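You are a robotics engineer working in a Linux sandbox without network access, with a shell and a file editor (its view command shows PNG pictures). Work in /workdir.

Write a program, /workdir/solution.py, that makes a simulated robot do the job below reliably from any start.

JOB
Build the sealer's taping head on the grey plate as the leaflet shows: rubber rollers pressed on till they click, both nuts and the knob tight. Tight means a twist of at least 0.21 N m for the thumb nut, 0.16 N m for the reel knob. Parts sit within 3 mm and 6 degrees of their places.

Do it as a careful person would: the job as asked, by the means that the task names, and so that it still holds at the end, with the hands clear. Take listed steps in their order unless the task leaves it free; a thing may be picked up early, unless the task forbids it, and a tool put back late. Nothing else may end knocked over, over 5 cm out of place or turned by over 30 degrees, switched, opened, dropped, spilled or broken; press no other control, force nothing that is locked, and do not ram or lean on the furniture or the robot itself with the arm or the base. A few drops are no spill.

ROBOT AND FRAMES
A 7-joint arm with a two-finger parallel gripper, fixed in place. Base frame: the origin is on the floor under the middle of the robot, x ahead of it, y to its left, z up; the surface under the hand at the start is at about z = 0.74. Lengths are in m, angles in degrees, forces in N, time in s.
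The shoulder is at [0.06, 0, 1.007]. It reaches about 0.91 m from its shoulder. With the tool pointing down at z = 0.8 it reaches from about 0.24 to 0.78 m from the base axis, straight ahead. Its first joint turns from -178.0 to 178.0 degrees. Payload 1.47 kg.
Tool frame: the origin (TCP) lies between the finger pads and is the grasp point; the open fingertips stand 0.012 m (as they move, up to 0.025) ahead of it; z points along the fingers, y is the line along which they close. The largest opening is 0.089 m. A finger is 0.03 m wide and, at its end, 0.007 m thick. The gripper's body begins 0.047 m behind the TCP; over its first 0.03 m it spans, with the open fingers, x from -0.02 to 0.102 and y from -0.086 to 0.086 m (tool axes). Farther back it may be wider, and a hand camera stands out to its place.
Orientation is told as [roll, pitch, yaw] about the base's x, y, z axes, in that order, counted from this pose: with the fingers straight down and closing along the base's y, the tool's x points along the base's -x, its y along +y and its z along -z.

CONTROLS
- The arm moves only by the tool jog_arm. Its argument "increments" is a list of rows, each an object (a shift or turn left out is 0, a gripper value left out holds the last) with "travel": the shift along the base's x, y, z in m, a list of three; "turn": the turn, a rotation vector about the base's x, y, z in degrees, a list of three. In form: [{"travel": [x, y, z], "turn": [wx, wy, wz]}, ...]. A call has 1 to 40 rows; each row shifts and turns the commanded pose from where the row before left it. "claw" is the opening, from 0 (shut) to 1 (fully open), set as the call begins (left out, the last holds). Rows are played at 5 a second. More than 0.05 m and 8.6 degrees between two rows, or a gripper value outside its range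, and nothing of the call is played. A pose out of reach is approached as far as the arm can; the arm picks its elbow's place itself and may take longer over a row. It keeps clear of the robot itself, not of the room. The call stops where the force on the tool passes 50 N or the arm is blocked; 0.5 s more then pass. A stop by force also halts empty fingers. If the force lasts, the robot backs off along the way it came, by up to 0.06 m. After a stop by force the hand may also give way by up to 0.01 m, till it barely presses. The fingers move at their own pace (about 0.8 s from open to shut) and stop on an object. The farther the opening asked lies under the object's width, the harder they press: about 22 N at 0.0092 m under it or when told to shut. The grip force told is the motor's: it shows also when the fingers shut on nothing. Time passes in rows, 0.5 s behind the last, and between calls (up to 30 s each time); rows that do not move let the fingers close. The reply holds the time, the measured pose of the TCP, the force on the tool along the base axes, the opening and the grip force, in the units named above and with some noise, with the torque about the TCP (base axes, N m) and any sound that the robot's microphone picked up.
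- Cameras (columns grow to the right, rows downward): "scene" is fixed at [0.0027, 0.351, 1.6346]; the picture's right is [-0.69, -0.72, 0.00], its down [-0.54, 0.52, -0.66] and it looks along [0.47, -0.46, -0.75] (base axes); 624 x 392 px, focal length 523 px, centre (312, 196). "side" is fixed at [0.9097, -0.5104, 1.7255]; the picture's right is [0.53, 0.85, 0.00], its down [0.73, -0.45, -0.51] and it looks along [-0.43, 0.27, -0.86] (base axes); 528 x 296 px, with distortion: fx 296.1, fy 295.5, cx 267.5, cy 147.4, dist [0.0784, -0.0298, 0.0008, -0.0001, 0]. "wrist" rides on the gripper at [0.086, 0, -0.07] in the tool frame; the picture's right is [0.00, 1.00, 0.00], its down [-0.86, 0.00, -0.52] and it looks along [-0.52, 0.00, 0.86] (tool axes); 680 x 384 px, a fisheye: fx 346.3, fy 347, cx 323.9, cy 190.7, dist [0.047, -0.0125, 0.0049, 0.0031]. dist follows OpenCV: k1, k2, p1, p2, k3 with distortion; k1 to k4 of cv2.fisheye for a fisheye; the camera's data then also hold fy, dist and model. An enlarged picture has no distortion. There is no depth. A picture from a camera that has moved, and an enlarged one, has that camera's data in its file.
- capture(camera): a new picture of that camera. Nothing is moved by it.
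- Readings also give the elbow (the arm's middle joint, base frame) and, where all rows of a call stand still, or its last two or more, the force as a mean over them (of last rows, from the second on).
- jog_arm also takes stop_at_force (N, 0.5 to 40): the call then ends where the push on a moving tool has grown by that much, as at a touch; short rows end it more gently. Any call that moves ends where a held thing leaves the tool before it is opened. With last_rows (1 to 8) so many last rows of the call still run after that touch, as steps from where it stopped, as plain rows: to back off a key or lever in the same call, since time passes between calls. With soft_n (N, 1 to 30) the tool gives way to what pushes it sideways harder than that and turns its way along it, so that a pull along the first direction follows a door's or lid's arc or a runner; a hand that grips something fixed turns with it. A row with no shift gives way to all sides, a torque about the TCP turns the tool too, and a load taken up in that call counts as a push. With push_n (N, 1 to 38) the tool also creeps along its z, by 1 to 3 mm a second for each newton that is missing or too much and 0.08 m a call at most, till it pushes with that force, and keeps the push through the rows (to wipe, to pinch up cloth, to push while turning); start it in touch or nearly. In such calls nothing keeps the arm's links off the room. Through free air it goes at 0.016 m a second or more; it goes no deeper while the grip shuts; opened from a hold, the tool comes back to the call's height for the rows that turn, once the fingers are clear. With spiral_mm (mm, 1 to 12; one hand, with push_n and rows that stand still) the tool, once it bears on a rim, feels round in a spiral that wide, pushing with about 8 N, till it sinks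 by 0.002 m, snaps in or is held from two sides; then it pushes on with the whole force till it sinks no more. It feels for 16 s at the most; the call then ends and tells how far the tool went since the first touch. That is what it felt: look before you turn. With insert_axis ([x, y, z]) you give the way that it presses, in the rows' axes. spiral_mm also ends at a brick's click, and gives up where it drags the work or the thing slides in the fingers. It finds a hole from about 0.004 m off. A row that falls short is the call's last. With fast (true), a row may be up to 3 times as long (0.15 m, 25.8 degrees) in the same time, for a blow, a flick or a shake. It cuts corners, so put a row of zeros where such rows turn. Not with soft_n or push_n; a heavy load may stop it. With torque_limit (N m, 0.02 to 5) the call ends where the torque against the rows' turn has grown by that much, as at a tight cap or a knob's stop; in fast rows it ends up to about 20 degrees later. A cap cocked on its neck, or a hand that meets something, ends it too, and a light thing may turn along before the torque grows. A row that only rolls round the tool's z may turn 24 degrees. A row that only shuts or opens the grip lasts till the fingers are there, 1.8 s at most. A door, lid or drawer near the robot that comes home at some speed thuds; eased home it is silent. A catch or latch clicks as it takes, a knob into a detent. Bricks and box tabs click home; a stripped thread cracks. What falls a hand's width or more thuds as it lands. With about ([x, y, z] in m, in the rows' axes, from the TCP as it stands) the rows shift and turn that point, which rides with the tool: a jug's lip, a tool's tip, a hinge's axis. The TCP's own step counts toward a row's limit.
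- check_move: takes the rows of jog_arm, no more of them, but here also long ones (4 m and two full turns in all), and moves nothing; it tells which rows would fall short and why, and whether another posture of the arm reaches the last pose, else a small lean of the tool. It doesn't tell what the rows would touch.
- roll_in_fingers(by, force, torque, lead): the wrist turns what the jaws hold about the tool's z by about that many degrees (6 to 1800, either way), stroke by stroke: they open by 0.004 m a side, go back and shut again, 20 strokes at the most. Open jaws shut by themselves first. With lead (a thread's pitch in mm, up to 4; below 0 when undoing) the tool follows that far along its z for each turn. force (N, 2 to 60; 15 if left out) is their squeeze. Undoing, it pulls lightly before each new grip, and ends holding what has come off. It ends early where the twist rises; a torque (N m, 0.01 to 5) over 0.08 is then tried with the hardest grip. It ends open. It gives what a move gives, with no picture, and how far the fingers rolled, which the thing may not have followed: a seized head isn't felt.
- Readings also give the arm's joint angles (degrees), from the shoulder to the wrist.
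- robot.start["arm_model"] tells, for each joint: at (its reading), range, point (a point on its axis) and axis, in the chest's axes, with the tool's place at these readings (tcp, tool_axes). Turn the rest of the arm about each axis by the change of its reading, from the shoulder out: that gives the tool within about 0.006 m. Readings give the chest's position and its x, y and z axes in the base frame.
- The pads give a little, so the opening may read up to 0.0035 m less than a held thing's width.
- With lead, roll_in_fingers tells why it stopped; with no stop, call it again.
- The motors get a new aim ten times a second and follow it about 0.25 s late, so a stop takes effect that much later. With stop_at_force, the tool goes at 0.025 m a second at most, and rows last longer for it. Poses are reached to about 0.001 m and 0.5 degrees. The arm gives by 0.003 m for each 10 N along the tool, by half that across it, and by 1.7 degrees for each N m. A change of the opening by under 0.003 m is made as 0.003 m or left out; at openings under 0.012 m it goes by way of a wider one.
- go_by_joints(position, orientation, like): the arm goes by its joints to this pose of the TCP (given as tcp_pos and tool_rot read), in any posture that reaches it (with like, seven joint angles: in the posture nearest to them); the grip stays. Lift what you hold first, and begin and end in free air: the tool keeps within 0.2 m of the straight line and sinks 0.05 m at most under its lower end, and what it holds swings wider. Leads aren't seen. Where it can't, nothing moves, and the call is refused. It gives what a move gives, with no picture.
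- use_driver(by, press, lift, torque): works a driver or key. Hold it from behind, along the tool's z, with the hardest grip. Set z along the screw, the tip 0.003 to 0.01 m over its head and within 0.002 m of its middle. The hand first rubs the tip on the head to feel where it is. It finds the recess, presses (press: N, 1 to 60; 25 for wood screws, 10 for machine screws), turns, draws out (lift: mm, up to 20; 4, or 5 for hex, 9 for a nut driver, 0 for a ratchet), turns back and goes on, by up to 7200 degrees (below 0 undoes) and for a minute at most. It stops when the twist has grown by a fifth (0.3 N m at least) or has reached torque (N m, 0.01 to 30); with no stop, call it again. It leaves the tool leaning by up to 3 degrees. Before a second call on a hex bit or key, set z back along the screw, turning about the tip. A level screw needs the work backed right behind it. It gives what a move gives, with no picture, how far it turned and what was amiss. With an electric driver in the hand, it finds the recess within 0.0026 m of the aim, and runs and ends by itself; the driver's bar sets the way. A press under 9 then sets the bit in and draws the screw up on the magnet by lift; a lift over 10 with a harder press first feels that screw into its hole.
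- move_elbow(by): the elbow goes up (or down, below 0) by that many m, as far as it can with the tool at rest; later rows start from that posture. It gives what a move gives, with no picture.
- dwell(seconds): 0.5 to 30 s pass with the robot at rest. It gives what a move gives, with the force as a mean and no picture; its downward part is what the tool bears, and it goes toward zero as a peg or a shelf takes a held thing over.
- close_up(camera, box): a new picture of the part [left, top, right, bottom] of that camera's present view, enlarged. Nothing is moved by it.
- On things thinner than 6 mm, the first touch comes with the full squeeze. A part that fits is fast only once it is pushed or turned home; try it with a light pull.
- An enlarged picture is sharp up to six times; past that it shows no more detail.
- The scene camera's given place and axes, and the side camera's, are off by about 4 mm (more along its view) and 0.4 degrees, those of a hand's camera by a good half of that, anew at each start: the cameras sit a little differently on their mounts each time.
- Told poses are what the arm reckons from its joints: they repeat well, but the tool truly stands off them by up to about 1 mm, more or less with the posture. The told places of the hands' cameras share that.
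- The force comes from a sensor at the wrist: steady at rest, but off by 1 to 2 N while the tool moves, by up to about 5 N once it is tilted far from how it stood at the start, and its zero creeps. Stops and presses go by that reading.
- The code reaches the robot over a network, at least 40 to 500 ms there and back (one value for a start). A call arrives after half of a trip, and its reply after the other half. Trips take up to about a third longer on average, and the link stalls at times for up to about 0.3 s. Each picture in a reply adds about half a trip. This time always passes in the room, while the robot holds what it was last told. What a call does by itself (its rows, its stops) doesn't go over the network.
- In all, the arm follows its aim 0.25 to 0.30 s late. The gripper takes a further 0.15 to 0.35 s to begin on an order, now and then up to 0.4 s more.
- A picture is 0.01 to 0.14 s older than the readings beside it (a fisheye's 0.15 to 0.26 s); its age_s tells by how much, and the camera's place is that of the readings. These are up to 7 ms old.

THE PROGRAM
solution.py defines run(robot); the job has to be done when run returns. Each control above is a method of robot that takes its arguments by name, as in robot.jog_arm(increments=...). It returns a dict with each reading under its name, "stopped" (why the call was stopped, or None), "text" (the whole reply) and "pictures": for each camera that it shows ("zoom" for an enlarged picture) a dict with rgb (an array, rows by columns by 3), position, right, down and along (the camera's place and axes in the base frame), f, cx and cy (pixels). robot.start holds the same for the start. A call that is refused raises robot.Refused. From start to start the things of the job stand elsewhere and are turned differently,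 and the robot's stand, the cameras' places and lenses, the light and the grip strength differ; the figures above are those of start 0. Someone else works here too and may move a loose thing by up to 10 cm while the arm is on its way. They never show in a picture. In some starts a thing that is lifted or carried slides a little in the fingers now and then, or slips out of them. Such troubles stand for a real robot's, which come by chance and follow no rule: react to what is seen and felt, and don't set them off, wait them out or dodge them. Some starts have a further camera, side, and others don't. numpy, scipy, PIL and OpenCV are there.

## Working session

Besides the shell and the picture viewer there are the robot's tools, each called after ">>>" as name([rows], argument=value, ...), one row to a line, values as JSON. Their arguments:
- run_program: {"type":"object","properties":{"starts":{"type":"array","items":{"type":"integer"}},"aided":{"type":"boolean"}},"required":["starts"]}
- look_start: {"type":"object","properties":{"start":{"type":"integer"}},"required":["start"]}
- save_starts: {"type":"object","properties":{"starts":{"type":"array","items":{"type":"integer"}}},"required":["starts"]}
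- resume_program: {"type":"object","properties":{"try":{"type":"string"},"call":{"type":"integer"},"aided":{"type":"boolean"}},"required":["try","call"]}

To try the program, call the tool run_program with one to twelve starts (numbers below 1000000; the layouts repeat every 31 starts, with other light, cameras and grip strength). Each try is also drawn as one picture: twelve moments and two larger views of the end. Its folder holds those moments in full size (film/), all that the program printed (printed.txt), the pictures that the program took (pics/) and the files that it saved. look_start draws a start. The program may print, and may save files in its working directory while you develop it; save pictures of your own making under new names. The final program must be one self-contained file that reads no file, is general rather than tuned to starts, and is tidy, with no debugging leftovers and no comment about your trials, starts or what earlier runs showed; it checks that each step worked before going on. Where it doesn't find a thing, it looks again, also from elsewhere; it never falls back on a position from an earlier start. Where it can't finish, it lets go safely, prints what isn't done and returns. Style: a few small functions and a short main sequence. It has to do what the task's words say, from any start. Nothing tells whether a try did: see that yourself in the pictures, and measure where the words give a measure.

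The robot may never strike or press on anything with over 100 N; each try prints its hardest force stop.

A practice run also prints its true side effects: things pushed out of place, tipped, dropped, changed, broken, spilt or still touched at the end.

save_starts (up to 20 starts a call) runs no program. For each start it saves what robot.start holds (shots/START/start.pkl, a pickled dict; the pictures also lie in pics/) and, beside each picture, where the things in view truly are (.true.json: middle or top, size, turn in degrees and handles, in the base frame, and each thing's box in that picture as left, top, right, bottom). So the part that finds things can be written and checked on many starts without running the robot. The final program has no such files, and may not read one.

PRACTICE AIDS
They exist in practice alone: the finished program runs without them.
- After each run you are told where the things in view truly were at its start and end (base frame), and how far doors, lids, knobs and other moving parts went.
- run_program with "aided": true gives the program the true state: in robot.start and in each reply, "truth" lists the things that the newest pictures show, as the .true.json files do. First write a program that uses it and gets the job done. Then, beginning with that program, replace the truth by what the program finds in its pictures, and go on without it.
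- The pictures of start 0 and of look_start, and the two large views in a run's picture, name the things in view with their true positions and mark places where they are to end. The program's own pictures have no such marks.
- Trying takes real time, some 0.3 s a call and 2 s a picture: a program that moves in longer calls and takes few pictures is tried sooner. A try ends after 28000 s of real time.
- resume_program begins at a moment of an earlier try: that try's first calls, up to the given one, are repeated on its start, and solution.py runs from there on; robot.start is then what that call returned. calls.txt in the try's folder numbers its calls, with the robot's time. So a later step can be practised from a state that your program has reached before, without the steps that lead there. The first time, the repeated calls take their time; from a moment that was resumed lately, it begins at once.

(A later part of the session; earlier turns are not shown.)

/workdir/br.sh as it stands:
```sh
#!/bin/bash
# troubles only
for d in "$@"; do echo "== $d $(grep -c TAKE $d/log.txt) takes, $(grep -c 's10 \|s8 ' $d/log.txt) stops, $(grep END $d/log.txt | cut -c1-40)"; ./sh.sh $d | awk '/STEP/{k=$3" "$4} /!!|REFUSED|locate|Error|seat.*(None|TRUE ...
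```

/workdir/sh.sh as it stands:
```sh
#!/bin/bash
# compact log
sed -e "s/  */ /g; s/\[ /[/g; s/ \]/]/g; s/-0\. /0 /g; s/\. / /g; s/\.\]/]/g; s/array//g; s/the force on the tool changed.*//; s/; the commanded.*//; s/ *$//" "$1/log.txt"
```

```bash
cd /workdir; cat m_bench.py m_act.py
```

```text
# ---------------------------------------------------------------- the bench as it has been seen

BEARINGS = np.arange(-72, 97, 12)
STOCK = [kind for kind in TONES for _ in range(2 if kind in ('nut', 'spacer') else 1)]


class Bench:
    """The things on the table, the one in the fingers, and the ways between them."""

    def __init__(self, robot):
        self.hand = Hand(robot)
        self.arm, self.things, self.lost, self.ghosts = self.hand.arm, [], [], []
        self.load = self.held = self.table = None
        self.other_rounds = cycle((0.45, 0.6, 0.53))

    def others(self, thing):
        return [other for other in self.things if other is not thing]

    def obstacles(self, thing):
        return np.vstack([other.points for other in self.others(thing)] + [self.table.wall if self.table else self.arm.shoulder])

    def get(self, kind):
        return next(thing for thing in self.things if thing.kind == kind)

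    def over(self, bearing, radius, height):
        """The tool upright at this place, with its camera on the far side."""
        return pose((*self.arm.shoulder[:2], height), (0, 0, bearing)) @ pose((radius, 0, 0), (0, 0, 180)) @ DOWN

    def carried(self, tool):
        """Points of the fingertips and of what they hold."""
        points = apply(self.held, some(cloud(self.load.kind), 300)) if self.load else np.zeros((0, 3))
        return apply(tool, np.vstack([points, (0, 0, 0.025)]))

    def aloft(self, tool):
        bottom = min(lowest(tool, hand_solids(self.hand.opening)), self.carried(tool)[:, 2].min())
        return raised(tool, max(CARRY - bottom, 0))

    def is_clear(self, route, points):
        """Whether the hand and its load pass everything on a route through these postures."""
        solids, tree = hand_solids(self.hand.opening), cKDTree(points)
        for start, end in zip(route, route[1:]):
            for joints in np.linspace(start, end, 20)[1:-1]:
                tool = self.arm.forward(joints)[0]
                room = min(gap(tool, solids, points), tree.query(self.carried(tool))[0].min(), forearm_gap(self.arm, joints, points))
                if room < 0.015 or self.aloft(tool)[2, 3] > tool[2, 3] + 0.02:
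                    return False
        return True

    def rise(self):
        if self.aloft(self.hand.aim)[2, 3] > self.hand.aim[2, 3] + 3 * MM:
            self.hand.reach(self.aloft(self.hand.aim))

    def travel(self, goal):
        """Go up, over everything, and down to the goal."""
        self.rise()
        top, points = self.aloft(goal), self.obstacles(self.load)
        leave, enter = (self.over(self.arm.bearing(T[:3, 3]), 0.45, TABLE + 0.25) for T in (self.hand.pose, goal))
        for stops in ([top], [leave, top], [enter, top], [leave, enter, top]):
            postures = [self.arm.solve(stop) for stop in stops]
            if any(joints is None for joints in postures):
                raise Trouble('the place is out of reach')
            if self.is_clear([self.hand.joints, *postures], points[points[:, 2] > TABLE + 0.05]):
                break
        for stop, joints in zip(stops, postures):
            self.hand.fly(stop, joints)
        self.hand.reach(goal)

    def scan(self, bearings, radius=0.53):
        """Views from high up at these bearings, as far as the table goes and there is room."""
        views, points = [], self.obstacles(self.load)
        for bearing in sorted(bearings, reverse=bool(self.arm.bearing(self.hand.pose[:3, 3]) > np.mean(bearings))):
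            tool = self.over(bearing, radius, TABLE + 0.32) @ pose(turn=(20, 0, 0)) @ pose(turn=(0, 0, -90))
            if not self.table or self.table.margin(tool[:3, 3]) > -0.17 and gap(tool, hand_solids(WIDEST), points) > 0.025:
                self.travel(tool)
                views.append(self.hand.look())
        return views

    def around(self, point):
        """The bearings from which a thing is in view that lies up to a hand's length from this point."""
        width = np.degrees(0.15 / np.hypot(*(point - self.arm.shoulder)[:2])) + 12
        return BEARINGS[abs(BEARINGS - np.clip(self.arm.bearing(point), BEARINGS[0], BEARINGS[-1])) < width]

    def layers(self, views):
        return Layers(views, self.hand.mount, self.table.white)

    def missing(self):
        kinds = list(STOCK)
        for thing in self.things:
            kinds.remove(thing.kind)
        return kinds

    def find_missing(self, views):
        layers = self.layers(views)
        for kind in self.missing():
            thing = locate(layers, self.table, kind, self.things + self.ghosts)
            self.things += [thing] if thing else []

    def calibrate(self, plate):
        """Look at the plate with the hand turned four ways, to learn how the camera sits on it."""
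        spot, views = apply(plate.pose, (-0.06, 0.02, 0)), []
        radius = min(np.hypot(*(spot - self.arm.shoulder)[:2]), 0.58)
        for twist, height in ((-135, 0.23), (-45, 0.135), (45, 0.23), (135, 0.135)):
            self.travel(self.over(self.arm.bearing(spot), radius, TABLE + height) @ pose(turn=(0, 0, twist)))
            views.append(self.hand.look())
        plate.pose, mount, share = fit(views, self.hand.told_mount, plate, (5, 5, 0.3, 0.05, 0.05, 2),
                                       (8, 5, 3, 2, 1.5, 1, 1, 0.7), mount_spread=(3, 3, 4, 0.3, 0.3, 0.3))
        if share < 0.25:
            raise Trouble('the plate is not where it was seen')
        self.hand.mount = mount

    def survey(self):
        """Find the table, then the plate, and then everything else."""
        self.things, views = [], self.scan(BEARINGS[BEARINGS > -15])
        self.table = Table(Layers(views, self.hand.mount, rungs=1))
        views += self.scan(BEARINGS[BEARINGS <= -15])
        plate = locate(self.layers(views), self.table, 'plate', [])
        if not plate:
            raise Trouble('the plate is not to be seen')
        self.things = [plate]
        self.calibrate(plate)
        self.find_missing(views)

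    def follow(self, base, place):
        """Move a base to a newly measured pose, and with the plate everything that is fitted on it."""
        change = place @ inv(base.pose)
        for thing in self.things:
            if thing is base or thing.fitted and base.kind == 'plate':
                thing.pose = change @ thing.pose

    def find_plate_again(self):
        plate = self.get('plate')
        found = locate(self.layers(self.scan(self.around(plate.middle))), self.table, 'plate', [])
        if found:
            self.follow(plate, found.pose @ pose(turn=(0, 0, 180 * (found.pose[:3, 0] @ plate.pose[:3, 0] < 0))))

    def lose(self, thing):
        """A part is not where it was: look for it nearby, and doubt a place that has failed before."""
        self.things.remove(thing)
        if any(other.kind == thing.kind and np.linalg.norm(other.middle - thing.middle) < 0.01 for other in self.lost):
            self.ghosts.append(thing)
        self.lost.append(thing)
        self.find_missing(self.scan(self.around(thing.middle)))

    def spare(self, kind):
        """A loose part of this kind; if none is known, the whole table is searched from other places."""
        for _ in range(2):
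            loose = [thing for thing in self.things if thing.kind == kind and not thing.fitted]
            if loose:
                return min(loose, key=lambda thing: np.linalg.norm(thing.middle - self.hand.pose[:3, 3]))
            self.find_missing(self.scan(BEARINGS - 6, next(self.other_rounds)))
        self.ghosts = []
        raise Trouble(f'no {kind} is to be seen')


# ---------------------------------------------------------------- handling the parts

TORQUES = {'nut': 0.32, 'knob': 0.25}
PITCH = 1.25
ENOUGH = 0.33  # the share of a part's edges that a picture must bear out


def outline_points(thing):
    return apply(thing.pose, some(cloud(thing.kind), 300))


def confirm(bench, thing, reaches):
    """Look closely at a resting part and correct its pose; returns the correction."""
    before, view = thing.pose, bench.hand.look_closely(outline_points(thing))
    if settle(thing, [view], bench.hand.mount, bench.others(thing), reaches) < ENOUGH:
        thing.pose = before
        bench.lose(thing)
        raise Trouble(f'the {thing.kind} is not where it was')
    return thing.pose @ inv(before)


def take(bench, thing, way):
    """Take hold of a part, looking at it on the way down and again before the fingers close."""
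    hand, grip, place, tool = bench.hand, GRIPS[thing.kind], way.place, way.tool
    thing.shunned.append(tool)
    hand.grip(grip.width * MM + TO_TAKE)
    bench.travel(raised(tool, 0.08))
    for reaches in ((6, 4, 2.5, 1.5), (3, 2, 1.5)):
        change = confirm(bench, thing, reaches)
        place, tool = change @ place, change @ tool
        hand.reach(raised(tool, hand.aim[2, 3] - tool[2, 3]), stop_at_force=6)
        hand.reach(tool, stop_at_force=6)
    hand.grip(0)
    if abs(hand.opening - grip.width * MM + MM) > 4 * MM:
        raise Trouble(f'the fingers did not close on the {thing.kind}')
    bench.load, bench.held = thing, inv(hand.pose) @ place
    bench.held[1, 3] -= apply(bench.held, (0, 0, grip.height * MM))[1] + grip.offset * MM
    thing.shunned.pop()


def look_at_load(bench, target):
    """Measure how the part sits in the fingers, where it may have slid; returns the view, which also shows the target."""
    hand, thing = bench.hand, bench.load
    thing.pose, pads = hand.pose @ bench.held, hand.pose @ pose((0, 0, finger_reach(hand.opening) - PAD))
    view = hand.look_closely(np.vstack([outline_points(thing), target]))
    place, _, share = fit([view], hand.mount, thing, (1, 0.5, 0.15, 0.3, 0.4, 0.4), (3, 2, 1.2, 0.8), pivot=pads)
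    share += 0.1
    for down, turn in ((0, 0), (6, 0), (3, 9), (3, -9), (12, 0), (6, 20), (6, -20)):
        guess = Thing(thing.kind, pads @ pose((0, 0, down * MM), (0, turn, 0)) @ inv(pads) @ thing.pose)
        slid, _, borne = fit([view], hand.mount, guess, (3, 0.5, 4, 0.5, 6, 1), (7, 4, 2.5, 1.5, 1, 0.8), pivot=pads)
        if borne > share:
            place, share = slid, borne
    thing.pose, bench.held = place, inv(hand.pose) @ place
    return view


def let_go(bench):
    if bench.load:
        bench.load.pose = bench.hand.pose @ bench.held
    opening = GRIPS[bench.load.kind].width * MM if bench.load else bench.hand.opening
    bench.load = None
    bench.hand.grip(opening + TO_LET_GO)


def set_down(bench, goal):
    """Stand or lay the held part on the table."""
    hand, thing = bench.hand, bench.load
    bench.travel(raised(goal @ inv(bench.held), 0.04))
    look_at_load(bench, goal[:3, 3])
    tool = goal @ inv(bench.held)
    hand.reach(raised(tool, 0.02), stop_at_force=6)
    hand.move(raised(tool, -0.005), stride=0.003, stop_at_force=4)
    if hand.pose[2, 3] > tool[2, 3] + 8 * MM:
        raise Trouble('something is in the way on the table')
    let_go(bench)
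    thing.pose = goal
    bench.rise()


def nudges(kind):
    """Small changes of place to try when a part meets its pin's tip."""
    size = 1.0 if kind in TORQUES else 1.5
    return [pose(), pose()] + [pose(turn=(0, 0, turn)) @ pose((size * ring * MM, 0, 0)) @ pose(turn=(0, 0, -turn))
                               for ring, every in ((1, 60), (1.9, 45)) for turn in range(0, 360, every)]


def take_aim(bench, step, seat):
    """From just over the pin, measure the part and its base; returns whether the base was seen there."""
    hand, base = bench.hand, bench.get(step.base)
    hover = raised(base.pose @ seat @ inv(bench.held), step.tip + 0.018)
    if np.hypot(*(hover - hand.aim)[:2, 3]) < 0.02:
        hand.reach(hover)
    else:
        bench.travel(hover)
    view = look_at_load(bench, raised(base.pose @ seat, step.tip - 0.015)[:3, 3])
    spread = (1, 1, 0.03, 0.01, 0.01, 0.1 if step.base == 'plate' else 1)
    place, _, share = fit([view], hand.mount, base, spread, (3, 2, 1, 0.7), bench.others(base))
    if share > ENOUGH:
        bench.follow(base, place)
    return share > ENOUGH


def holds_fast(hand):
    """Try the held part with a light pull."""
    return bool(hand.move(raised(hand.aim, 5 * MM), stride=MM, stop_at_force=4))


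def thread_takes(hand):
    """Give a nut its first part of a turn; returns whether it then holds."""
    turn = min(150, hand.arm.high[6] - hand.joints[6])
    hand.move(hand.aim @ pose((0, 0, PITCH * MM * turn / 360), (0, 0, turn)), torque_limit=0.1)
    return holds_fast(hand)


def put_on(bench, step, goal):
    """Bring the held part down over its pin till it sits, or till its thread has taken; returns its seat."""
    hand, base = bench.hand, bench.get(step.base)
    seat, threaded = inv(base.pose) @ goal, step.kind in TORQUES
    short = step.tip - 3 * MM if threaded else 2.5 * MM if step.base == 'plate' else 0.02
    for count, nudge in enumerate(nudges(step.kind)):
        if not take_aim(bench, step, seat) and count == 0:
            bench.find_plate_again()
            continue
        tool, hand.sounds = base.pose @ seat @ nudge @ inv(bench.held), ''
        if threaded and (tilt(tool) > 3 or abs(bench.held[0, 3]) > 3 * MM):
            raise Trouble(f'the {step.kind} sits askew in the fingers')
        hand.reach(raised(tool, step.tip + 3 * MM))
        hand.move(raised(tool, -4 * MM), stride=0.005, stop_at_force=8 if threaded else 10)
        if hand.pose[2, 3] - tool[2, 3] < short and (not threaded or thread_takes(hand)):
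            return base.pose @ seat
        hand.reach(raised(hand.aim, tool[2, 3] + step.tip + 0.018 - hand.aim[2, 3]))
    raise Trouble(f'the {step.kind} does not go on')


def tighten(hand, kind):
    """Roll a nut down its thread; returns whether it came tight."""
    for _ in range(8):
        stopped = hand.do('roll_in_fingers', by=1800, force=20, torque=TORQUES[kind], lead=PITCH)
        if stopped:
            felt = re.search(r'(\d+\.\d+) N m', stopped)
            return float(felt[1]) > 0.8 * TORQUES[kind] if felt else 'torque asked for' in stopped
    return False


def press_home(hand, goal):
    """Press a rubber roller down with the fingertips, astride its pin; returns whether it clicked."""
    spin, opening = np.degrees(np.arctan2(-hand.aim[0, 1], hand.aim[1, 1])), 0.014
    tool = pose(goal[:3, 3] + (0, 0, 0.05 + finger_reach(opening)), (0, 0, spin)) @ DOWN
    for _ in range(2):
        if 'snap' not in hand.sounds:
            hand.reach(raised(hand.aim, tool[2, 3] + 0.025 - hand.aim[2, 3]))
            hand.grip(opening)
            hand.reach(raised(tool, 0.025))
            hand.move(raised(tool, -0.018), stride=0.002, stop_at_force=36)
    return 'snap' in hand.sounds


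def height_over_seat(bench, thing, goal):
    """Look at a part that was let go; returns how far it stands proud, or None if it is not on its pin."""
    bench.hand.reach(raised(bench.hand.aim, 0.05))
    thing.pose = goal
    view = bench.hand.look_closely(outline_points(thing))
    fits = [fit([view], bench.hand.mount, Thing(thing.kind, raised(goal, height)), (0.5, 0.5, 3, 0.3, 0.3, 1), (4, 3, 2, 1.5),
                bench.others(thing)) for height in (0, 8 * MM)]
    place, _, share = max(fits, key=lambda result: result[2])
    return place[2, 3] - goal[2, 3] if share > ENOUGH else None


def fix_in_place(bench, step, thing, goal):
    """Put the held part on, fasten it and check it; returns whether it is fitted."""
    hand, again = bench.hand, np.linalg.norm(thing.pose[:3, 3] - goal[:3, 3]) < 0.016
    if not (again and holds_fast(hand)):
        goal = put_on(bench, step, goal)
    firm = step.kind in TORQUES and tighten(hand, step.kind)
    let_go(bench)
    firm = firm or step.base != 'plate' and press_home(hand, goal)
    height = height_over_seat(bench, thing, goal)
    if height is None and not firm:
        bench.lose(thing)
        raise Trouble(f'the {step.kind} is not on its pin')
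    thing.fitted = (firm or step.kind not in TORQUES) and (again or (height or 0) < 3.5 * MM)
    if not thing.fitted:
        thing.pose = raised(goal, height)
    return thing.fitted


def fit_part(bench, step):
    """One try at a step: the part goes on, or else it is moved to where it can be taken upright."""
    thing, base = bench.spare(step.kind), bench.get(step.base)
    points = bench.obstacles(thing)
    seats = [base.pose @ step.seat @ pose(turn=(0, 0, yaw)) for yaw in step.yaws]
    way = plan(bench.arm, thing, [0], seats, points, thing.shunned)
    if way:
        take(bench, thing, way)
        return fix_in_place(bench, step, thing, way.goal)
    way = plan_regrasp(bench.arm, thing, bench.table, points, thing.shunned)
    if not way:
        bench.lose(thing)
        raise Trouble(f'there is no room to take the {thing.kind}')
    take(bench, thing, way)
    set_down(bench, way.goal)
    return False


def recover(bench):
    """After a trouble: put down what is still held, or look for what has fallen."""
    hand, thing = bench.hand, bench.load
    if thing and hand.reading['grip_force'] > 3 and hand.opening > GRIPS[thing.kind].width * MM / 2:
        points = bench.obstacles(thing)
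        for turn in sorted(RESTS.get(thing.kind, [UPRIGHT]), key=any):
            value, goal = best_goal(bench.arm, thing.kind, bench.held, free_places(bench.arm, thing.kind, turn, bench.table, points), points)
            if value > 0:
                return set_down(bench, goal)
        lower(bench)
    let_go(bench)
    bench.rise()
    if thing:
        bench.lose(thing)


def lower(bench):
    """Bring the held part straight down till it touches."""
    drop = bench.carried(bench.hand.aim)[:, 2].min() - TABLE
    bench.hand.move(raised(bench.hand.aim, -drop), stop_at_force=4)


def keep_trying(bench, action, tries):
    """Whether an action came off, with the bench put in order after each trouble."""
    troubled = False
    for _ in range(tries):
        try:
            if troubled:
                recover(bench)
            troubled = False
            if action() in (None, True):
                return True
        except (Trouble, ValueError) as why:
            print('trouble:', why)
            troubled = True
    return False


def run(robot):
    bench, left = Bench(robot), list(STEPS)
    if keep_trying(bench, bench.survey, 3):
        while left and keep_trying(bench, lambda: fit_part(bench, left[0]), 14):
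            left.pop(0)
    if not keep_trying(bench, lambda: recover(bench), 3) and bench.load:
        keep_trying(bench, lambda: (lower(bench), let_go(bench), bench.rise())[-1], 1)
    print('not done: ' + ', '.join(step.kind for step in left) if left else 'the taping head is built')
```

```bash
cd /workdir; cat t_log.py t_skip.py off.py tools.py
```

```text
import pickle, time as _time, sys as _sys
np.set_printoptions(precision=1, suppress=True, linewidth=220)
LOG = open('log.txt', 'w', buffering=1); CALLS = [0]; TRUTH = [None]; BENCH = [None]
def log(*a): print(f'{CALLS[0]:4d}', *a, file=LOG)
def vec(T): return np.r_[T[:3, 3] / MM, rotation_of(T)]
_print = print
def print(*a, **k):
    if k: return _print(*a, **k)
    log('!!', *a)
    if isinstance(a[-1], ValueError):
        import traceback; log(traceback.format_exc())
    if a[0] != 'trouble:': _print(*a)
_STD = ('clock','tcp_pos','tool_rot','force','torque','gripper_width','grip_force','joint angles','elbow','chest position','chest axes')
class _Robot:
    def __init__(s, r): s.r, s.start, s.Refused = r, r.start, r.Refused
    def __getattr__(s, name):
        def call(**k):
            CALLS[0] += 1
            try: r = getattr(s.r, name)(**k)
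            except s.Refused as e: CALLS[0] -= 1; log('    REFUSED', name, e); raise
            if r.get('truth'): TRUTH[0] = r['truth']
            if 'tcp_pos' in r and name not in ('capture', 'close_up'):
                extra = [l[:110] for l in r['text'].split('\n') if l.split(':')[0] not in _STD and not l.startswith(('joints allow', 'stopped in', 'truth', 'mean force', 'strokes')) and l.strip()]
                if r['stopped'] or name == 'roll_in_fingers' or k.get('claw') == 0 or r.get('heard'):
                    log('   ', name[:4], 's%s' % k['stop_at_force'] if 'stop_at_force' in k else 'shut' if k.get('claw') == 0 else '', 'F', np.array(r['force']), 'z %.1f w %.1f g %.0f' % (r['tcp_pos'][2] * 1e3 - 740, r['gripper_width'] * 1e3, r['grip_force']), re.sub(r'the force on the tool changed.*|; the commanded.*|stopped in ', '', r['stopped'] or '')[:80], r.get('heard') or '', r.get('fingers rolled') or '')
            return r
        return call
def draw(v, mount, things, name):
    im = v.data['rgb'].copy()
    for kind, P, colour in things:
        tc = inv(v.tool @ mount) @ P
        p, _ = edges(SHAPES[kind], inv(tc)[:3, 3], .002); p = p[~hidden(apply(mount @ tc, p), mount[:3, 3], v.fingers, .0007)]
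        for u in project(v.data, apply(tc, p)):
            if v.inside(u): cv2.circle(im, (int(u[0] * 8), int(u[1] * 8)), 7, colour, -1, cv2.LINE_AA, 3)
    cv2.imwrite(name, im[..., ::-1])
_fit = fit
def fit(views, mount, thing, spread, reaches, others=(), pivot=None, mount_spread=None):
    P, M, share = _fit(views, mount, thing, spread, reaches, others, pivot, mount_spread)
    f = _sys._getframe(1); who = f.f_code.co_name
    if who == 'settle': who = f.f_back.f_code.co_name
    SHARES.append(share)
    if who == 'settle': who = f.f_back.f_back.f_code.co_name
    if who == 'look_at_load' and spread[0] == 1 or who in ('confirm', 'calibrate', 'take_aim') or who in ('<listcomp>', 'height_over_seat'):
        pv = thing.pose if pivot is None else pivot
        if who in ('confirm', 'calibrate', 'take_aim'): log('  fit', who, thing.kind, vec(inv(pv) @ P @ inv(thing.pose) @ pv), '%.2f' % share, vec(inv(mount) @ M) if mount_spread else '', versus(thing.kind, P))
        draw(views[0], M, [(thing.kind, P, (255, 0, 255))], f'f{CALLS[0]:04d}_{who}_{thing.kind.split()[0]}.jpg')
        pickle.dump(([(v.data, v.tool, 2 * (abs(v.fingers[1].y) - v.fingers[1].b)) for v in views], mount, thing.kind, thing.pose, spread, reaches, [(o.kind, o.pose) for o in others], pivot), open(f'f{CALLS[0]:04d}_{who}_{thing.kind.split()[0]}.pkl', 'wb')) if DUMP else 0
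    return P, M, share
SHARES = []; DUMP = True; T0 = _time.time()
NAMES={'taping head plate':'plate','long swing arm':'long arm','short swing arm':'short arm','spacer tube':'spacer','wiping brush':'brush','cover plate':'cover','reel hub':'hub','parcel tape roll':'tape','thumb nut':'nut','reel knob':'knob'}
def versus(kind, P):
    T = [t for t in TRUTH[0] or [] if NAMES.get(t['name'], t['name']) == kind or t['name'] == 'rubber roller' and kind in ('red roller', 'black roller')]
    if not T: return ''
    c = apply(P, (cloud(kind).min(0) + cloud(kind).max(0)) / 2); t = min(T, key=lambda t: np.linalg.norm(c - t['centre'])); d = (t['centre'] - c) / MM
    return f"TRUE {d} tilt {t['tilt']}/{tilt(P):.0f}" if abs(d).max() > 2.2 or abs(min(t['tilt'], 180 - t['tilt']) - tilt(P)) > 2 else ''
_locate = locate; _settle = settle; _guesses = guesses; CANDS = []
def guesses(*a):
    r = _guesses(*a); CANDS.extend([q, None, None] for q, _ in r); return r
def settle(thing, *a):
    share = _settle(thing, *a)
    for c in CANDS:
        if c[1] is None: c[1:] = share, thing; break
    return share
def locate(layers, table, kind, known):
    del CANDS[:]; t = _locate(layers, table, kind, known); C = sorted(((q + 1.5 * s, c) for q, s, c in CANDS), key=lambda p: -p[0]); del CANDS[:]
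    if not t or BENCH[0] or C[0][0] < 1.5 or versus(kind, t.pose): log('  locate', kind, bool(t), [(round(float(q), 2), c.middle / MM, round(tilt(c.pose))) for q, c in C[:2]], versus(kind, t.pose) if t else '')
    return t
_take = take
def take(bench, thing, way):
    log('TAKE', thing.kind, thing.middle / MM, 'tilt %.0f/%.0f' % (tilt(way.tool), tilt(thing.pose)), bench.arm.solve(way.tool).round())
    _take(bench, thing, way)
_look_at_load = look_at_load
def look_at_load(bench, target):
    before = bench.held; v = _look_at_load(bench, target); d = vec(bench.held @ inv(before))
    log('  load', bench.load.kind, d, '%.2f' % SHARES[-8], '%.2f' % max(SHARES[-7:]), versus(bench.load.kind, bench.load.pose))
    draw(v, bench.hand.mount, [(bench.load.kind, bench.load.pose, (255, 0, 255))], f'f{CALLS[0]:04d}_load_{bench.load.kind.split()[0]}.jpg')
    return v
_hos = height_over_seat
def height_over_seat(bench, thing, goal):
    h = _hos(bench, thing, goal); log('  seat', thing.kind, h if h is None else '%.1f' % (h / MM), '%.2f' % max(SHARES[-2:]), versus(thing.kind, goal)); return h
_fit_part = fit_part
def fit_part(bench, step):
    BENCH[0] = bench; h = bench.hand
    pickle.dump((h.mount, h.told_mount, vars(bench.table), [(t.kind, t.pose, t.fitted) for t in bench.things], [s is step for s in STEPS].index(True)), open(f'state{CALLS[0]:04d}.pkl', 'wb'))
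    log('STEP', step.kind, 'clock %.0f wall %.0f cpu %.0f' % (h.reading['clock'], _time.time() - T0, _time.process_time()))
    return _fit_part(bench, step)
_find = Bench.find_missing
def _find_missing(self, views):
    pickle.dump((self.hand.mount, vars(self.table), [(v.data, v.tool, self.hand.opening) for v in views], [(t.kind, t.pose) for t in self.things]), open(f'scan{CALLS[0]:04d}.pkl', 'wb'))
    if not BENCH[0]: log('  table', vec(self.table.pose), self.table.white * 100, len(views))
    _find(self, views)
Bench.find_missing = _find_missing
_run = run
RESUME = None
def run(robot):
    robot = _Robot(robot)
    try:
        if RESUME:
            mount, told, table, things, k = pickle.loads(RESUME)
            def survey(b):
                b.hand.mount, b.hand.told_mount, b.table = mount, told, Table.__new__(Table); vars(b.table).update(table)
                for kind, P, fitted in things: b.things.append(Thing(kind, P)); b.things[-1].fitted = fitted
            Bench.survey = survey; del STEPS[:k]
        _run(robot)
    except Exception:
        import traceback; log(traceback.format_exc()); _print("CRASH")
    log('END wall %.0f' % (_time.time() - T0))


def tighten(hand, kind): return True
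_hos2 = height_over_seat
def height_over_seat(bench, thing, goal):
    h = _hos2(bench, thing, goal); return 0 if thing.kind in TORQUES else h
from tools import *
exec(''.join(open(f'/workdir/{n}.py').read() for n in ['v_core','v_parts','v_fit','v_find','v_search','m_arm','m_plan','m_bench','m_act']))
np.set_printoptions(precision=2,suppress=True,linewidth=200)
def vec(T): return np.r_[T[:3,3]/MM,rotation_of(T)]
def pic(path):
    d=json.load(open(path+'.json')); d['rgb']=np.ascontiguousarray(rd(path+'.png')); return d
def draw(v,mount,things,step=.0015):
    im=v.data['rgb'].copy()
    for S,P in things:
        tc=inv(v.tool@mount)@P
        p,_=edges(S,inv(tc)[:3,3],step); p=p[~hidden(apply(mount@tc,p),mount[:3,3],v.fingers,.0007)]
        for u in project(v.data,apply(tc,p)):
            if v.inside(u): cv2.circle(im,(int(u[0]*8),int(u[1]*8)),7,(255,0,255),-1,cv2.LINE_AA,3)
    return im
def survey(n):
    M,L=pickle.load(open(glob.glob(f'/workdir/runs/*_start{n}/log.pkl')[-1],'rb')); return M,[View(*l) for l in L]
def ortho(views,M,z,lo,hi,res):
    x,y=np.meshgrid(np.arange(lo[0],hi[0],res),np.arange(hi[1],lo[1],-res)); P=np.dstack([x,y,x*0+z])
    out=np.zeros((*x.shape,3),np.uint8); best=np.full(x.shape,1e9)
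    for v in views:
        C=v.tool@M; u=project(v.data,apply(inv(C),P)); d=np.linalg.norm(P-C[:3,3],axis=2)+np.where(v.inside(u)&(u[...,1]<245),0,1e9)
        im=cv2.remap(v.data['rgb'],u.astype(np.float32),None,cv2.INTER_LINEAR); m=d<best; out[m]=im[m]; best[m]=d[m]
    return out
NAMES={'taping head plate':'plate','long swing arm':'long arm','short swing arm':'short arm','knurled roller':'knurled roller','guide roller':'guide roller','spacer tube':'spacer','wiping brush':'brush','cover plate':'cover','reel hub':'hub','parcel tape roll':'tape','rubber roller':'roller','thumb nut':'nut','reel knob':'knob'}
def truth(n):
    T=[]
    for f in glob.glob(f'/workdir/shots/{n%31}/pics/*.true.json'):
        for t in json.load(open(f))['things']:
            if not any(t['name']==u['name'] and t['centre']==u['centre'] for u in T): T.append(t)
    out=[]
    for t in T:
        k=NAMES[t['name']]
        if t['tilt']>45:
            H={'roller':50,'spacer':58}.get(k,55)
            P=pose(t['centre'],(0,0,t['yaw']+90))@pose(turn=(0,90,0))@pose((0,0,-H/2000))
        else:
            P=pose((*t['centre'][:2],t['foot_top_z'][0]),(0,0,t['yaw']))@pose({'long arm':(-.046,0,0),'short arm':(-.037,0,0),'brush':(0,.008,0)}.get(k,(0,0,0)))
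        out.append((k,P))
    return out
def calibrated(n):
    M0,V=survey(n); T=truth(n); P=[p for k,p in T if k=='plate'][0]
    near=sorted(V,key=lambda v:np.linalg.norm(v.tool[:2,3]-P[:2,3]))[:5]
    P,M,sh=fit(near,M0,Thing('plate',P),(.3,.3,.01,.05,.05,2),(8,5,3,2,1.5,1,1),mount_spread=(3,3,4,.3,.3,.3))
    return M0,M,V,T
def dump(path):
    V,M,kind,P,spread,reaches,others,pivot=pickle.load(open(path,'rb'))
    return [View(*v) for v in V],M,Thing(kind,P),spread,reaches,[Thing(*o) for o in others],pivot

def camera_pose(p): return frame([p[k] for k in ('right','down','along')],p['position'])
def table_of(d):
    t=Table.__new__(Table); vars(t).update(d); return t
def scanned(path):
    M,tb,V,things=pickle.load(open(path,'rb')); return M,table_of(tb),[View(*v) for v in V],[Thing(*t) for t in things]
import pickle, numpy as np, cv2, json, glob, os
def load(s): return pickle.load(open(f'/workdir/shots/{s}/start.pkl','rb'))
def montage(ims, cols, path, scale=1.0, labels=None):
    h=max(i.shape[0] for i in ims); w=max(i.shape[1] for i in ims)
    rows=(len(ims)+cols-1)//cols
    M=np.zeros((rows*h,cols*w,3),np.uint8)
    for k,i in enumerate(ims):
        i=np.ascontiguousarray(i).copy()
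        if labels: cv2.putText(i,str(labels[k]),(5,22),0,0.7,(255,0,255),2)
        M[k//cols*h:k//cols*h+i.shape[0],k%cols*w:k%cols*w+i.shape[1]]=i
    if scale!=1: M=cv2.resize(M,None,fx=scale,fy=scale,interpolation=cv2.INTER_AREA if scale<1 else cv2.INTER_CUBIC)
    cv2.imwrite(path,M[...,::-1])
def rd(p): return cv2.imread(p)[...,::-1]
```

```bash
cd /workdir; ls runs/025_start135 | head -30; cat runs/025_start135/printed.txt | tail -20; cat runs/025_start135/log.txt; tail -5 runs/025_start135/calls.txt | cut -c1-300; ./br.sh runs/025_start137 | cut -c1-200
```

```text
calls.txt
film
film.png
log.txt
pics
printed.txt
solution.py
41 51.8 s jog_arm
42 51.9 s capture
43 53.1 s go_by_joints
44 54.1 s jog_arm
45 54.3 s capture
== runs/025_start137 20 takes, 18 stops,  500 END wall 1490
 45 locate plate True [(1.78, ([437.3, -86.5, 749.6]), 0), (1.23, ([438.7, -120.5, 749.6]), 0)] TRUE [-2.1 -7 -0.8] tilt 0/0 <>
 267 seat nut 7.6 0.68 TRUE [-0.1 0.7 6.8] tilt 0/0 <nut clock>
 288 seat nut 7.1 0.73 TRUE [1.2 -1 6.6] tilt 0/0 <nut clock>
 353 seat red roller -0.5 1.00 TRUE [2.3 0.7 -0.2] tilt 180/0 <red roller>
 499 seat knob 7.1 0.56 TRUE [-0.3 -0.3 7] tilt 0/0 <knob clock>
 500 !! the taping head is built <knob clock>
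```

```bash
cd /workdir; ./sh.sh runs/025_start126 | sed -n 1,45p | cut -c1-200; ls runs/025_start126 | head -60
```

```text
 58 fit calibrate plate [-2 1.4 0 0.2 0.4 -0.3] 0.56 [-2 -2.7 2.1 -0.2 0.3 0.1]
 58 table [647.8 -21.7 740 0 0 -0.5] [3.6 -12.3] 15
 58 STEP long arm clock 83 wall 332 cpu 54
 58 TAKE long arm [443.7 292.2 756] tilt 0/0 [35 22 0 118 0 40 -46]
 63 fit confirm long arm [0 0 0 0 -0.1 0.2] 0.95
 66 fit confirm long arm [0 0.1 0 0 -0.1 0] 0.96
 69 jog_ shut F [0.3 0.1 0] z 58.8 w 17.9 g 28
 73 load long arm [-0.1 -0.1 0 -0.1 0.1 -0.1] 0.91 0.92
 73 fit take_aim plate [0.4 0.2 0 0 0 0] 0.63
 78 seat long arm 0.8 0.97
 78 STEP short arm clock 130 wall 387 cpu 55
 78 TAKE short arm [375.9 361.8 757.1] tilt 0/0 [47 21 0 120 0 39 -18]
 83 fit confirm short arm [-0.2 -0.7 0 -0.1 -0.1 -0.4] 0.97
 86 fit confirm short arm [0.1 0.3 0 0 -0.1 -0] 0.98
 89 jog_ shut F [0.1 -0.1 -0.1] z 58.5 w 17.5 g 28
 90 jog_ F [-0.5 -0.4 -0.2] z 174.2 w 0.0 g 23 row 5: the held thing left the tool
 90 !! trouble: stopped in row 5: the held thing left the tool
 106 locate short arm False [(1.01, ([310.6, 537.7, 757.1]), 0), (1.01, ([426.4, 407.1, 757.1]), 0)]
 106 STEP short arm clock 182 wall 448 cpu 59
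 148 locate short arm False [(1.04, ([783.7, 57.2, 769.1]), 0), (1.03, ([765.4, -259 , 769.1]), 0)]
 184 locate short arm False [(1.04, ([764.9, -264.4, 765.1]), 0), (1.03, ([445.2, 413.2, 757.1]), 0)]
 184 !! trouble: no short arm is to be seen
 185 STEP short arm clock 311 wall 586 cpu 70
 224 locate short arm True [(1.11, ([767 , -255.7, 765.1]), 0), (1.08, ([427.8, 406.9, 757.1]), 0)] TRUE [-348.7 689.1 -27.6] tilt 92/0
 224 TAKE short arm [767 -255.7 765.1] tilt 25/0 [-23 53 0 74 15 30 -29]
 228 fit confirm short arm [4.3 -1.7 0 0 0 -2.9] 0.02 TRUE [-353.3 690.8 -27.6] tilt 92/0
 240 locate short arm True [(1.14, ([493 , 106.6, 769.1]), 0), (1.06, ([765 , -255.6, 769.1]), 0)] TRUE [-81.6 335.7 -31.6] tilt 92/0
 240 !! trouble: the short arm is not where it was
 241 STEP short arm clock 395 wall 696 cpu 83
 241 TAKE short arm [493 106.6 769.1] tilt 0/0 [15 6 0 139 0 35 -5]
 245 fit confirm short arm [-1.6 -0.2 0 0 0 0.3] 0.04 TRUE [-79.9 335.9 -31.6] tilt 92/0
 260 locate short arm True [(1.06, ([784.1, -92.5, 769.1]), 0), (1.04, ([426.5, 407.8, 757.1]), 0)] TRUE [-366.8 526 -31.6] tilt 92/0
 260 !! trouble: the short arm is not where it was
 261 STEP short arm clock 427 wall 721 cpu 86
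 261 TAKE short arm [784.1 -92.5 769.1] tilt 25/0 [-10 45 0 87 12 24 -22]
 265 fit confirm short arm [0.5 -6.3 0 0 0 -7.4] 0.07 TRUE [-368.2 532.6 -31.6] tilt 92/0
 277 locate short arm True [(1.12, ([766.4, -260.4, 765.1]), 0), (1.03, ([793.1, 75.6, 761.1]), 0)] TRUE [-348 693.8 -27.6] tilt 92/0
 277 !! trouble: the short arm is not where it was
 278 STEP short arm clock 460 wall 752 cpu 93
 278 TAKE short arm [766.4 -260.4 765.1] tilt 25/0 [-24 53 0 73 15 31 -31]
 282 fit confirm short arm [3 -4.2 0 0 0 -1.5] 0.02 TRUE [-351.2 698.1 -27.6] tilt 92/0
 294 locate short arm True [(1.07, ([784.6, 66.1, 769.1]), 0), (1.05, ([785.1, 50.2, 769.1]), 0)] TRUE [-363.6 382.3 -31.7] tilt 92/0
 294 !! trouble: the short arm is not where it was
 295 STEP short arm clock 490 wall 779 cpu 99
 295 TAKE short arm [784.6 66.1 769.1] tilt 25/0 [8 47 0 84 -8 25 15]
calls.txt
f0058_calibrate_plate.jpg
f0058_calibrate_plate.pkl
f0063_confirm_long.jpg
f0063_confirm_long.pkl
f0066_confirm_long.jpg
f0066_confirm_long.pkl
f0073_load_long.jpg
f0073_look_at_load_long.jpg
f0073_look_at_load_long.pkl
f0073_take_aim_plate.jpg
f0073_take_aim_plate.pkl
f0078_height_over_seat_long.jpg
f0078_height_over_seat_long.pkl
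f0083_confirm_short.jpg
f0083_confirm_short.pkl
f0086_confirm_short.jpg
f0086_confirm_short.pkl
f0228_confirm_short.jpg
f0228_confirm_short.pkl
f0245_confirm_short.jpg
f0245_confirm_short.pkl
f0265_confirm_short.jpg
f0265_confirm_short.pkl
f0282_confirm_short.jpg
f0282_confirm_short.pkl
f0299_confirm_short.jpg
f0299_confirm_short.pkl
f0316_confirm_short.jpg
f0316_confirm_short.pkl
f0333_confirm_short.jpg
f0333_confirm_short.pkl
f0494_confirm_short.jpg
f0494_confirm_short.pkl
f0511_confirm_short.jpg
f0511_confirm_short.pkl
film
film.png
log.txt
pics
printed.txt
scan0058.pkl
scan0106.pkl
scan0148.pkl
scan0184.pkl
scan0224.pkl
scan0240.pkl
scan0260.pkl
scan0277.pkl
scan0294.pkl
scan0311.pkl
scan0328.pkl
scan0345.pkl
scan0388.pkl
scan0400.pkl
scan0437.pkl
scan0476.pkl
scan0489.pkl
scan0506.pkl
scan0523.pkl
```

```bash
cd /workdir; dmesg 2>/dev/null | tail -3; cat /sys/fs/cgroup/memory.events /sys/fs/cgroup/memory.max /sys/fs/cgroup/memory.peak 2>/dev/null; echo; ./sh.sh runs/025_start127 | awk '$1>=196 && $1<=252' | cut -c1-170; echo; ./sh.sh runs/025_start128 | awk '$1>=264 && $1<=325' | cut -c1-170; sed -n 214,228p runs/025_start127/calls.txt;  sed -n 272,304p runs/025_start128/calls.txt
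```

```text
 198 load cover [-0.2 0 -0.1 0 0.8 0.1] 0.85 0.86
 198 fit take_aim plate [0.2 0.1 0 0 0 0] 0.86
 203 seat cover 0.6 0.92
 203 STEP nut clock 375 wall 691 cpu 72
 203 TAKE nut [331.4 -453.6 748.6] tilt 0/0 [-59 28 0 115 0 37 1]
 207 fit confirm nut [-0.8 0.1 0 0 0 0] 0.69
 210 fit confirm nut [0 0.1 0 0 0 -0] 0.76
 213 jog_ shut F [0.4 0 0.4] z 27.4 w 27.6 g 27
 217 load nut [-0.3 0.3 0 0 -0.1 -0] 0.59 0.58
 217 fit take_aim plate [0.7 -0.5 0 0 0 0] 0.80
 219 jog_ s8 F [-0.5 0.4 -9.1] z 108.1 w 27.6 g 27 row 4:
 222 !! trouble: the arm fell short
 223 !! trouble: the arm fell short
 226 load nut [-1.5 -0.1 -0.1 0 -0.1 0] 0.63 0.60
 228 jog_ s4 F [0.3 0.2 1] z 26.0 w 27.6 g 26 row 10:
 230 STEP nut clock 432 wall 752 cpu 75
 230 TAKE nut [365 -475 748.6] tilt 0/0 [-57 33 0 106 0 41 3]
 234 fit confirm nut [0.9 -2.1 0 0 0 0] 0.69
 237 fit confirm nut [-0.2 0 0 0 0 -0] 0.81
 240 jog_ shut F [0.3 -0.4 0.5] z 27.6 w 27.6 g 26
 244 load nut [-0.1 0.3 0 0 0 -0] 0.59 0.62
 244 fit take_aim plate [-0.2 -0.8 0 0 0 0] 0.76
 246 jog_ s8 F [1.3 -0.2 0.6] z 108.8 w 27.6 g 27 row 5:
 248 jog_ s4 F [-1.9 0.8 -2.1] z 108.3 w 27.6 g 27 row 4:
 251 seat nut 7.5 0.67 TRUE [0.3 0.6 7] tilt 0/0
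 251 STEP nut clock 471 wall 798 cpu 77
 251 TAKE nut [411.6 -694.8 748.6] tilt 15/0 [-63 70 0 44 1 51 -4]

 264 seat nut 8.2 0.73 TRUE [1.5 -0.8 6.5] tilt 0/0
 264 STEP red roller clock 503 wall 781 cpu 76
 264 TAKE red roller [363.7 47.9 757.1] tilt 55/90 [68 41 0 166 78 -57 32]
 270 fit confirm red roller [-1.3 0.4 1.3 0 0 -0.1] 0.95
 273 fit confirm red roller [0 0.1 -0.6 0 0 -0.1] 0.92
 276 jog_ shut F [-0.9 0.2 0.6] z 28.9 w 34.0 g 28
 277 REFUSED go_by_joints it found no way there; nothing moved
 281 REFUSED go_by_joints it found no way there; nothing moved
 285 REFUSED go_by_joints it found no way there; nothing moved
 290 !! trouble: the arm fell short
 291 !! trouble: the arm fell short
 291 REFUSED go_by_joints it found no way there; nothing moved
 296 !! trouble: the arm fell short
 297 !! trouble: the arm fell short
 301 load red roller [0.8 0.4 0.2 0.1 -0.3 -0.2] 0.83 0.86
 303 jog_ s4 F [0.3 -0.1 1.3] z 49.0 w 34.0 g 27 row 9:
 305 STEP red roller clock 598 wall 863 cpu 81
 305 TAKE red roller [365 -430 765.1] tilt 0/0 [-55 25 0 115 0 40 5]
 309 fit confirm red roller [-0.2 1.6 0 0 0 -0] 1.00
 312 fit confirm red roller [-0.2 0.3 0 0 0 -0] 0.93
 315 jog_ shut F [0 0.5 0.3] z 49.5 w 34.0 g 28
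 319 load red roller [0.1 0.4 -0.1 0.1 0.1 -0] 0.95 0.95
 319 fit take_aim long arm [-0.3 1.2 0 0 0 0.9] 0.86
 321 jog_ s10 F [-0.3 0.3 0.8] z 70.1 w 34.0 g 28 row 13:
214 395.7 s jog_arm
215 398.8 s go_by_joints
216 400.8 s jog_arm
217 401.1 s close_up
218 403.4 s jog_arm
219 405.0 s jog_arm
220 410.2 s jog_arm
221 412.6 s jog_arm
222 413.8 s jog_arm
223 415.6 s jog_arm
224 420.5 s go_by_joints
225 422.1 s jog_arm
226 422.4 s close_up
227 425.2 s jog_arm
228 428.0 s jog_arm
272 525.7 s jog_arm
273 526.0 s close_up
274 527.4 s jog_arm
275 528.6 s jog_arm
276 531.3 s jog_arm
277 533.1 s jog_arm
278 535.6 s jog_arm
279 538.1 s jog_arm
280 539.7 s jog_arm
281 542.0 s jog_arm
282 545.3 s jog_arm
283 547.7 s jog_arm
284 549.7 s jog_arm
285 552.9 s jog_arm
286 556.4 s jog_arm
287 558.4 s jog_arm
288 559.7 s jog_arm
289 561.1 s jog_arm
290 562.8 s jog_arm
291 565.0 s jog_arm
292 569.1 s jog_arm
293 571.1 s jog_arm
294 574.8 s jog_arm
295 578.3 s jog_arm
296 579.9 s jog_arm
297 582.1 s jog_arm
298 584.7 s go_by_joints
299 587.1 s go_by_joints
300 588.8 s jog_arm
301 589.1 s close_up
302 591.7 s jog_arm
303 594.4 s jog_arm
304 596.6 s jog_arm
```

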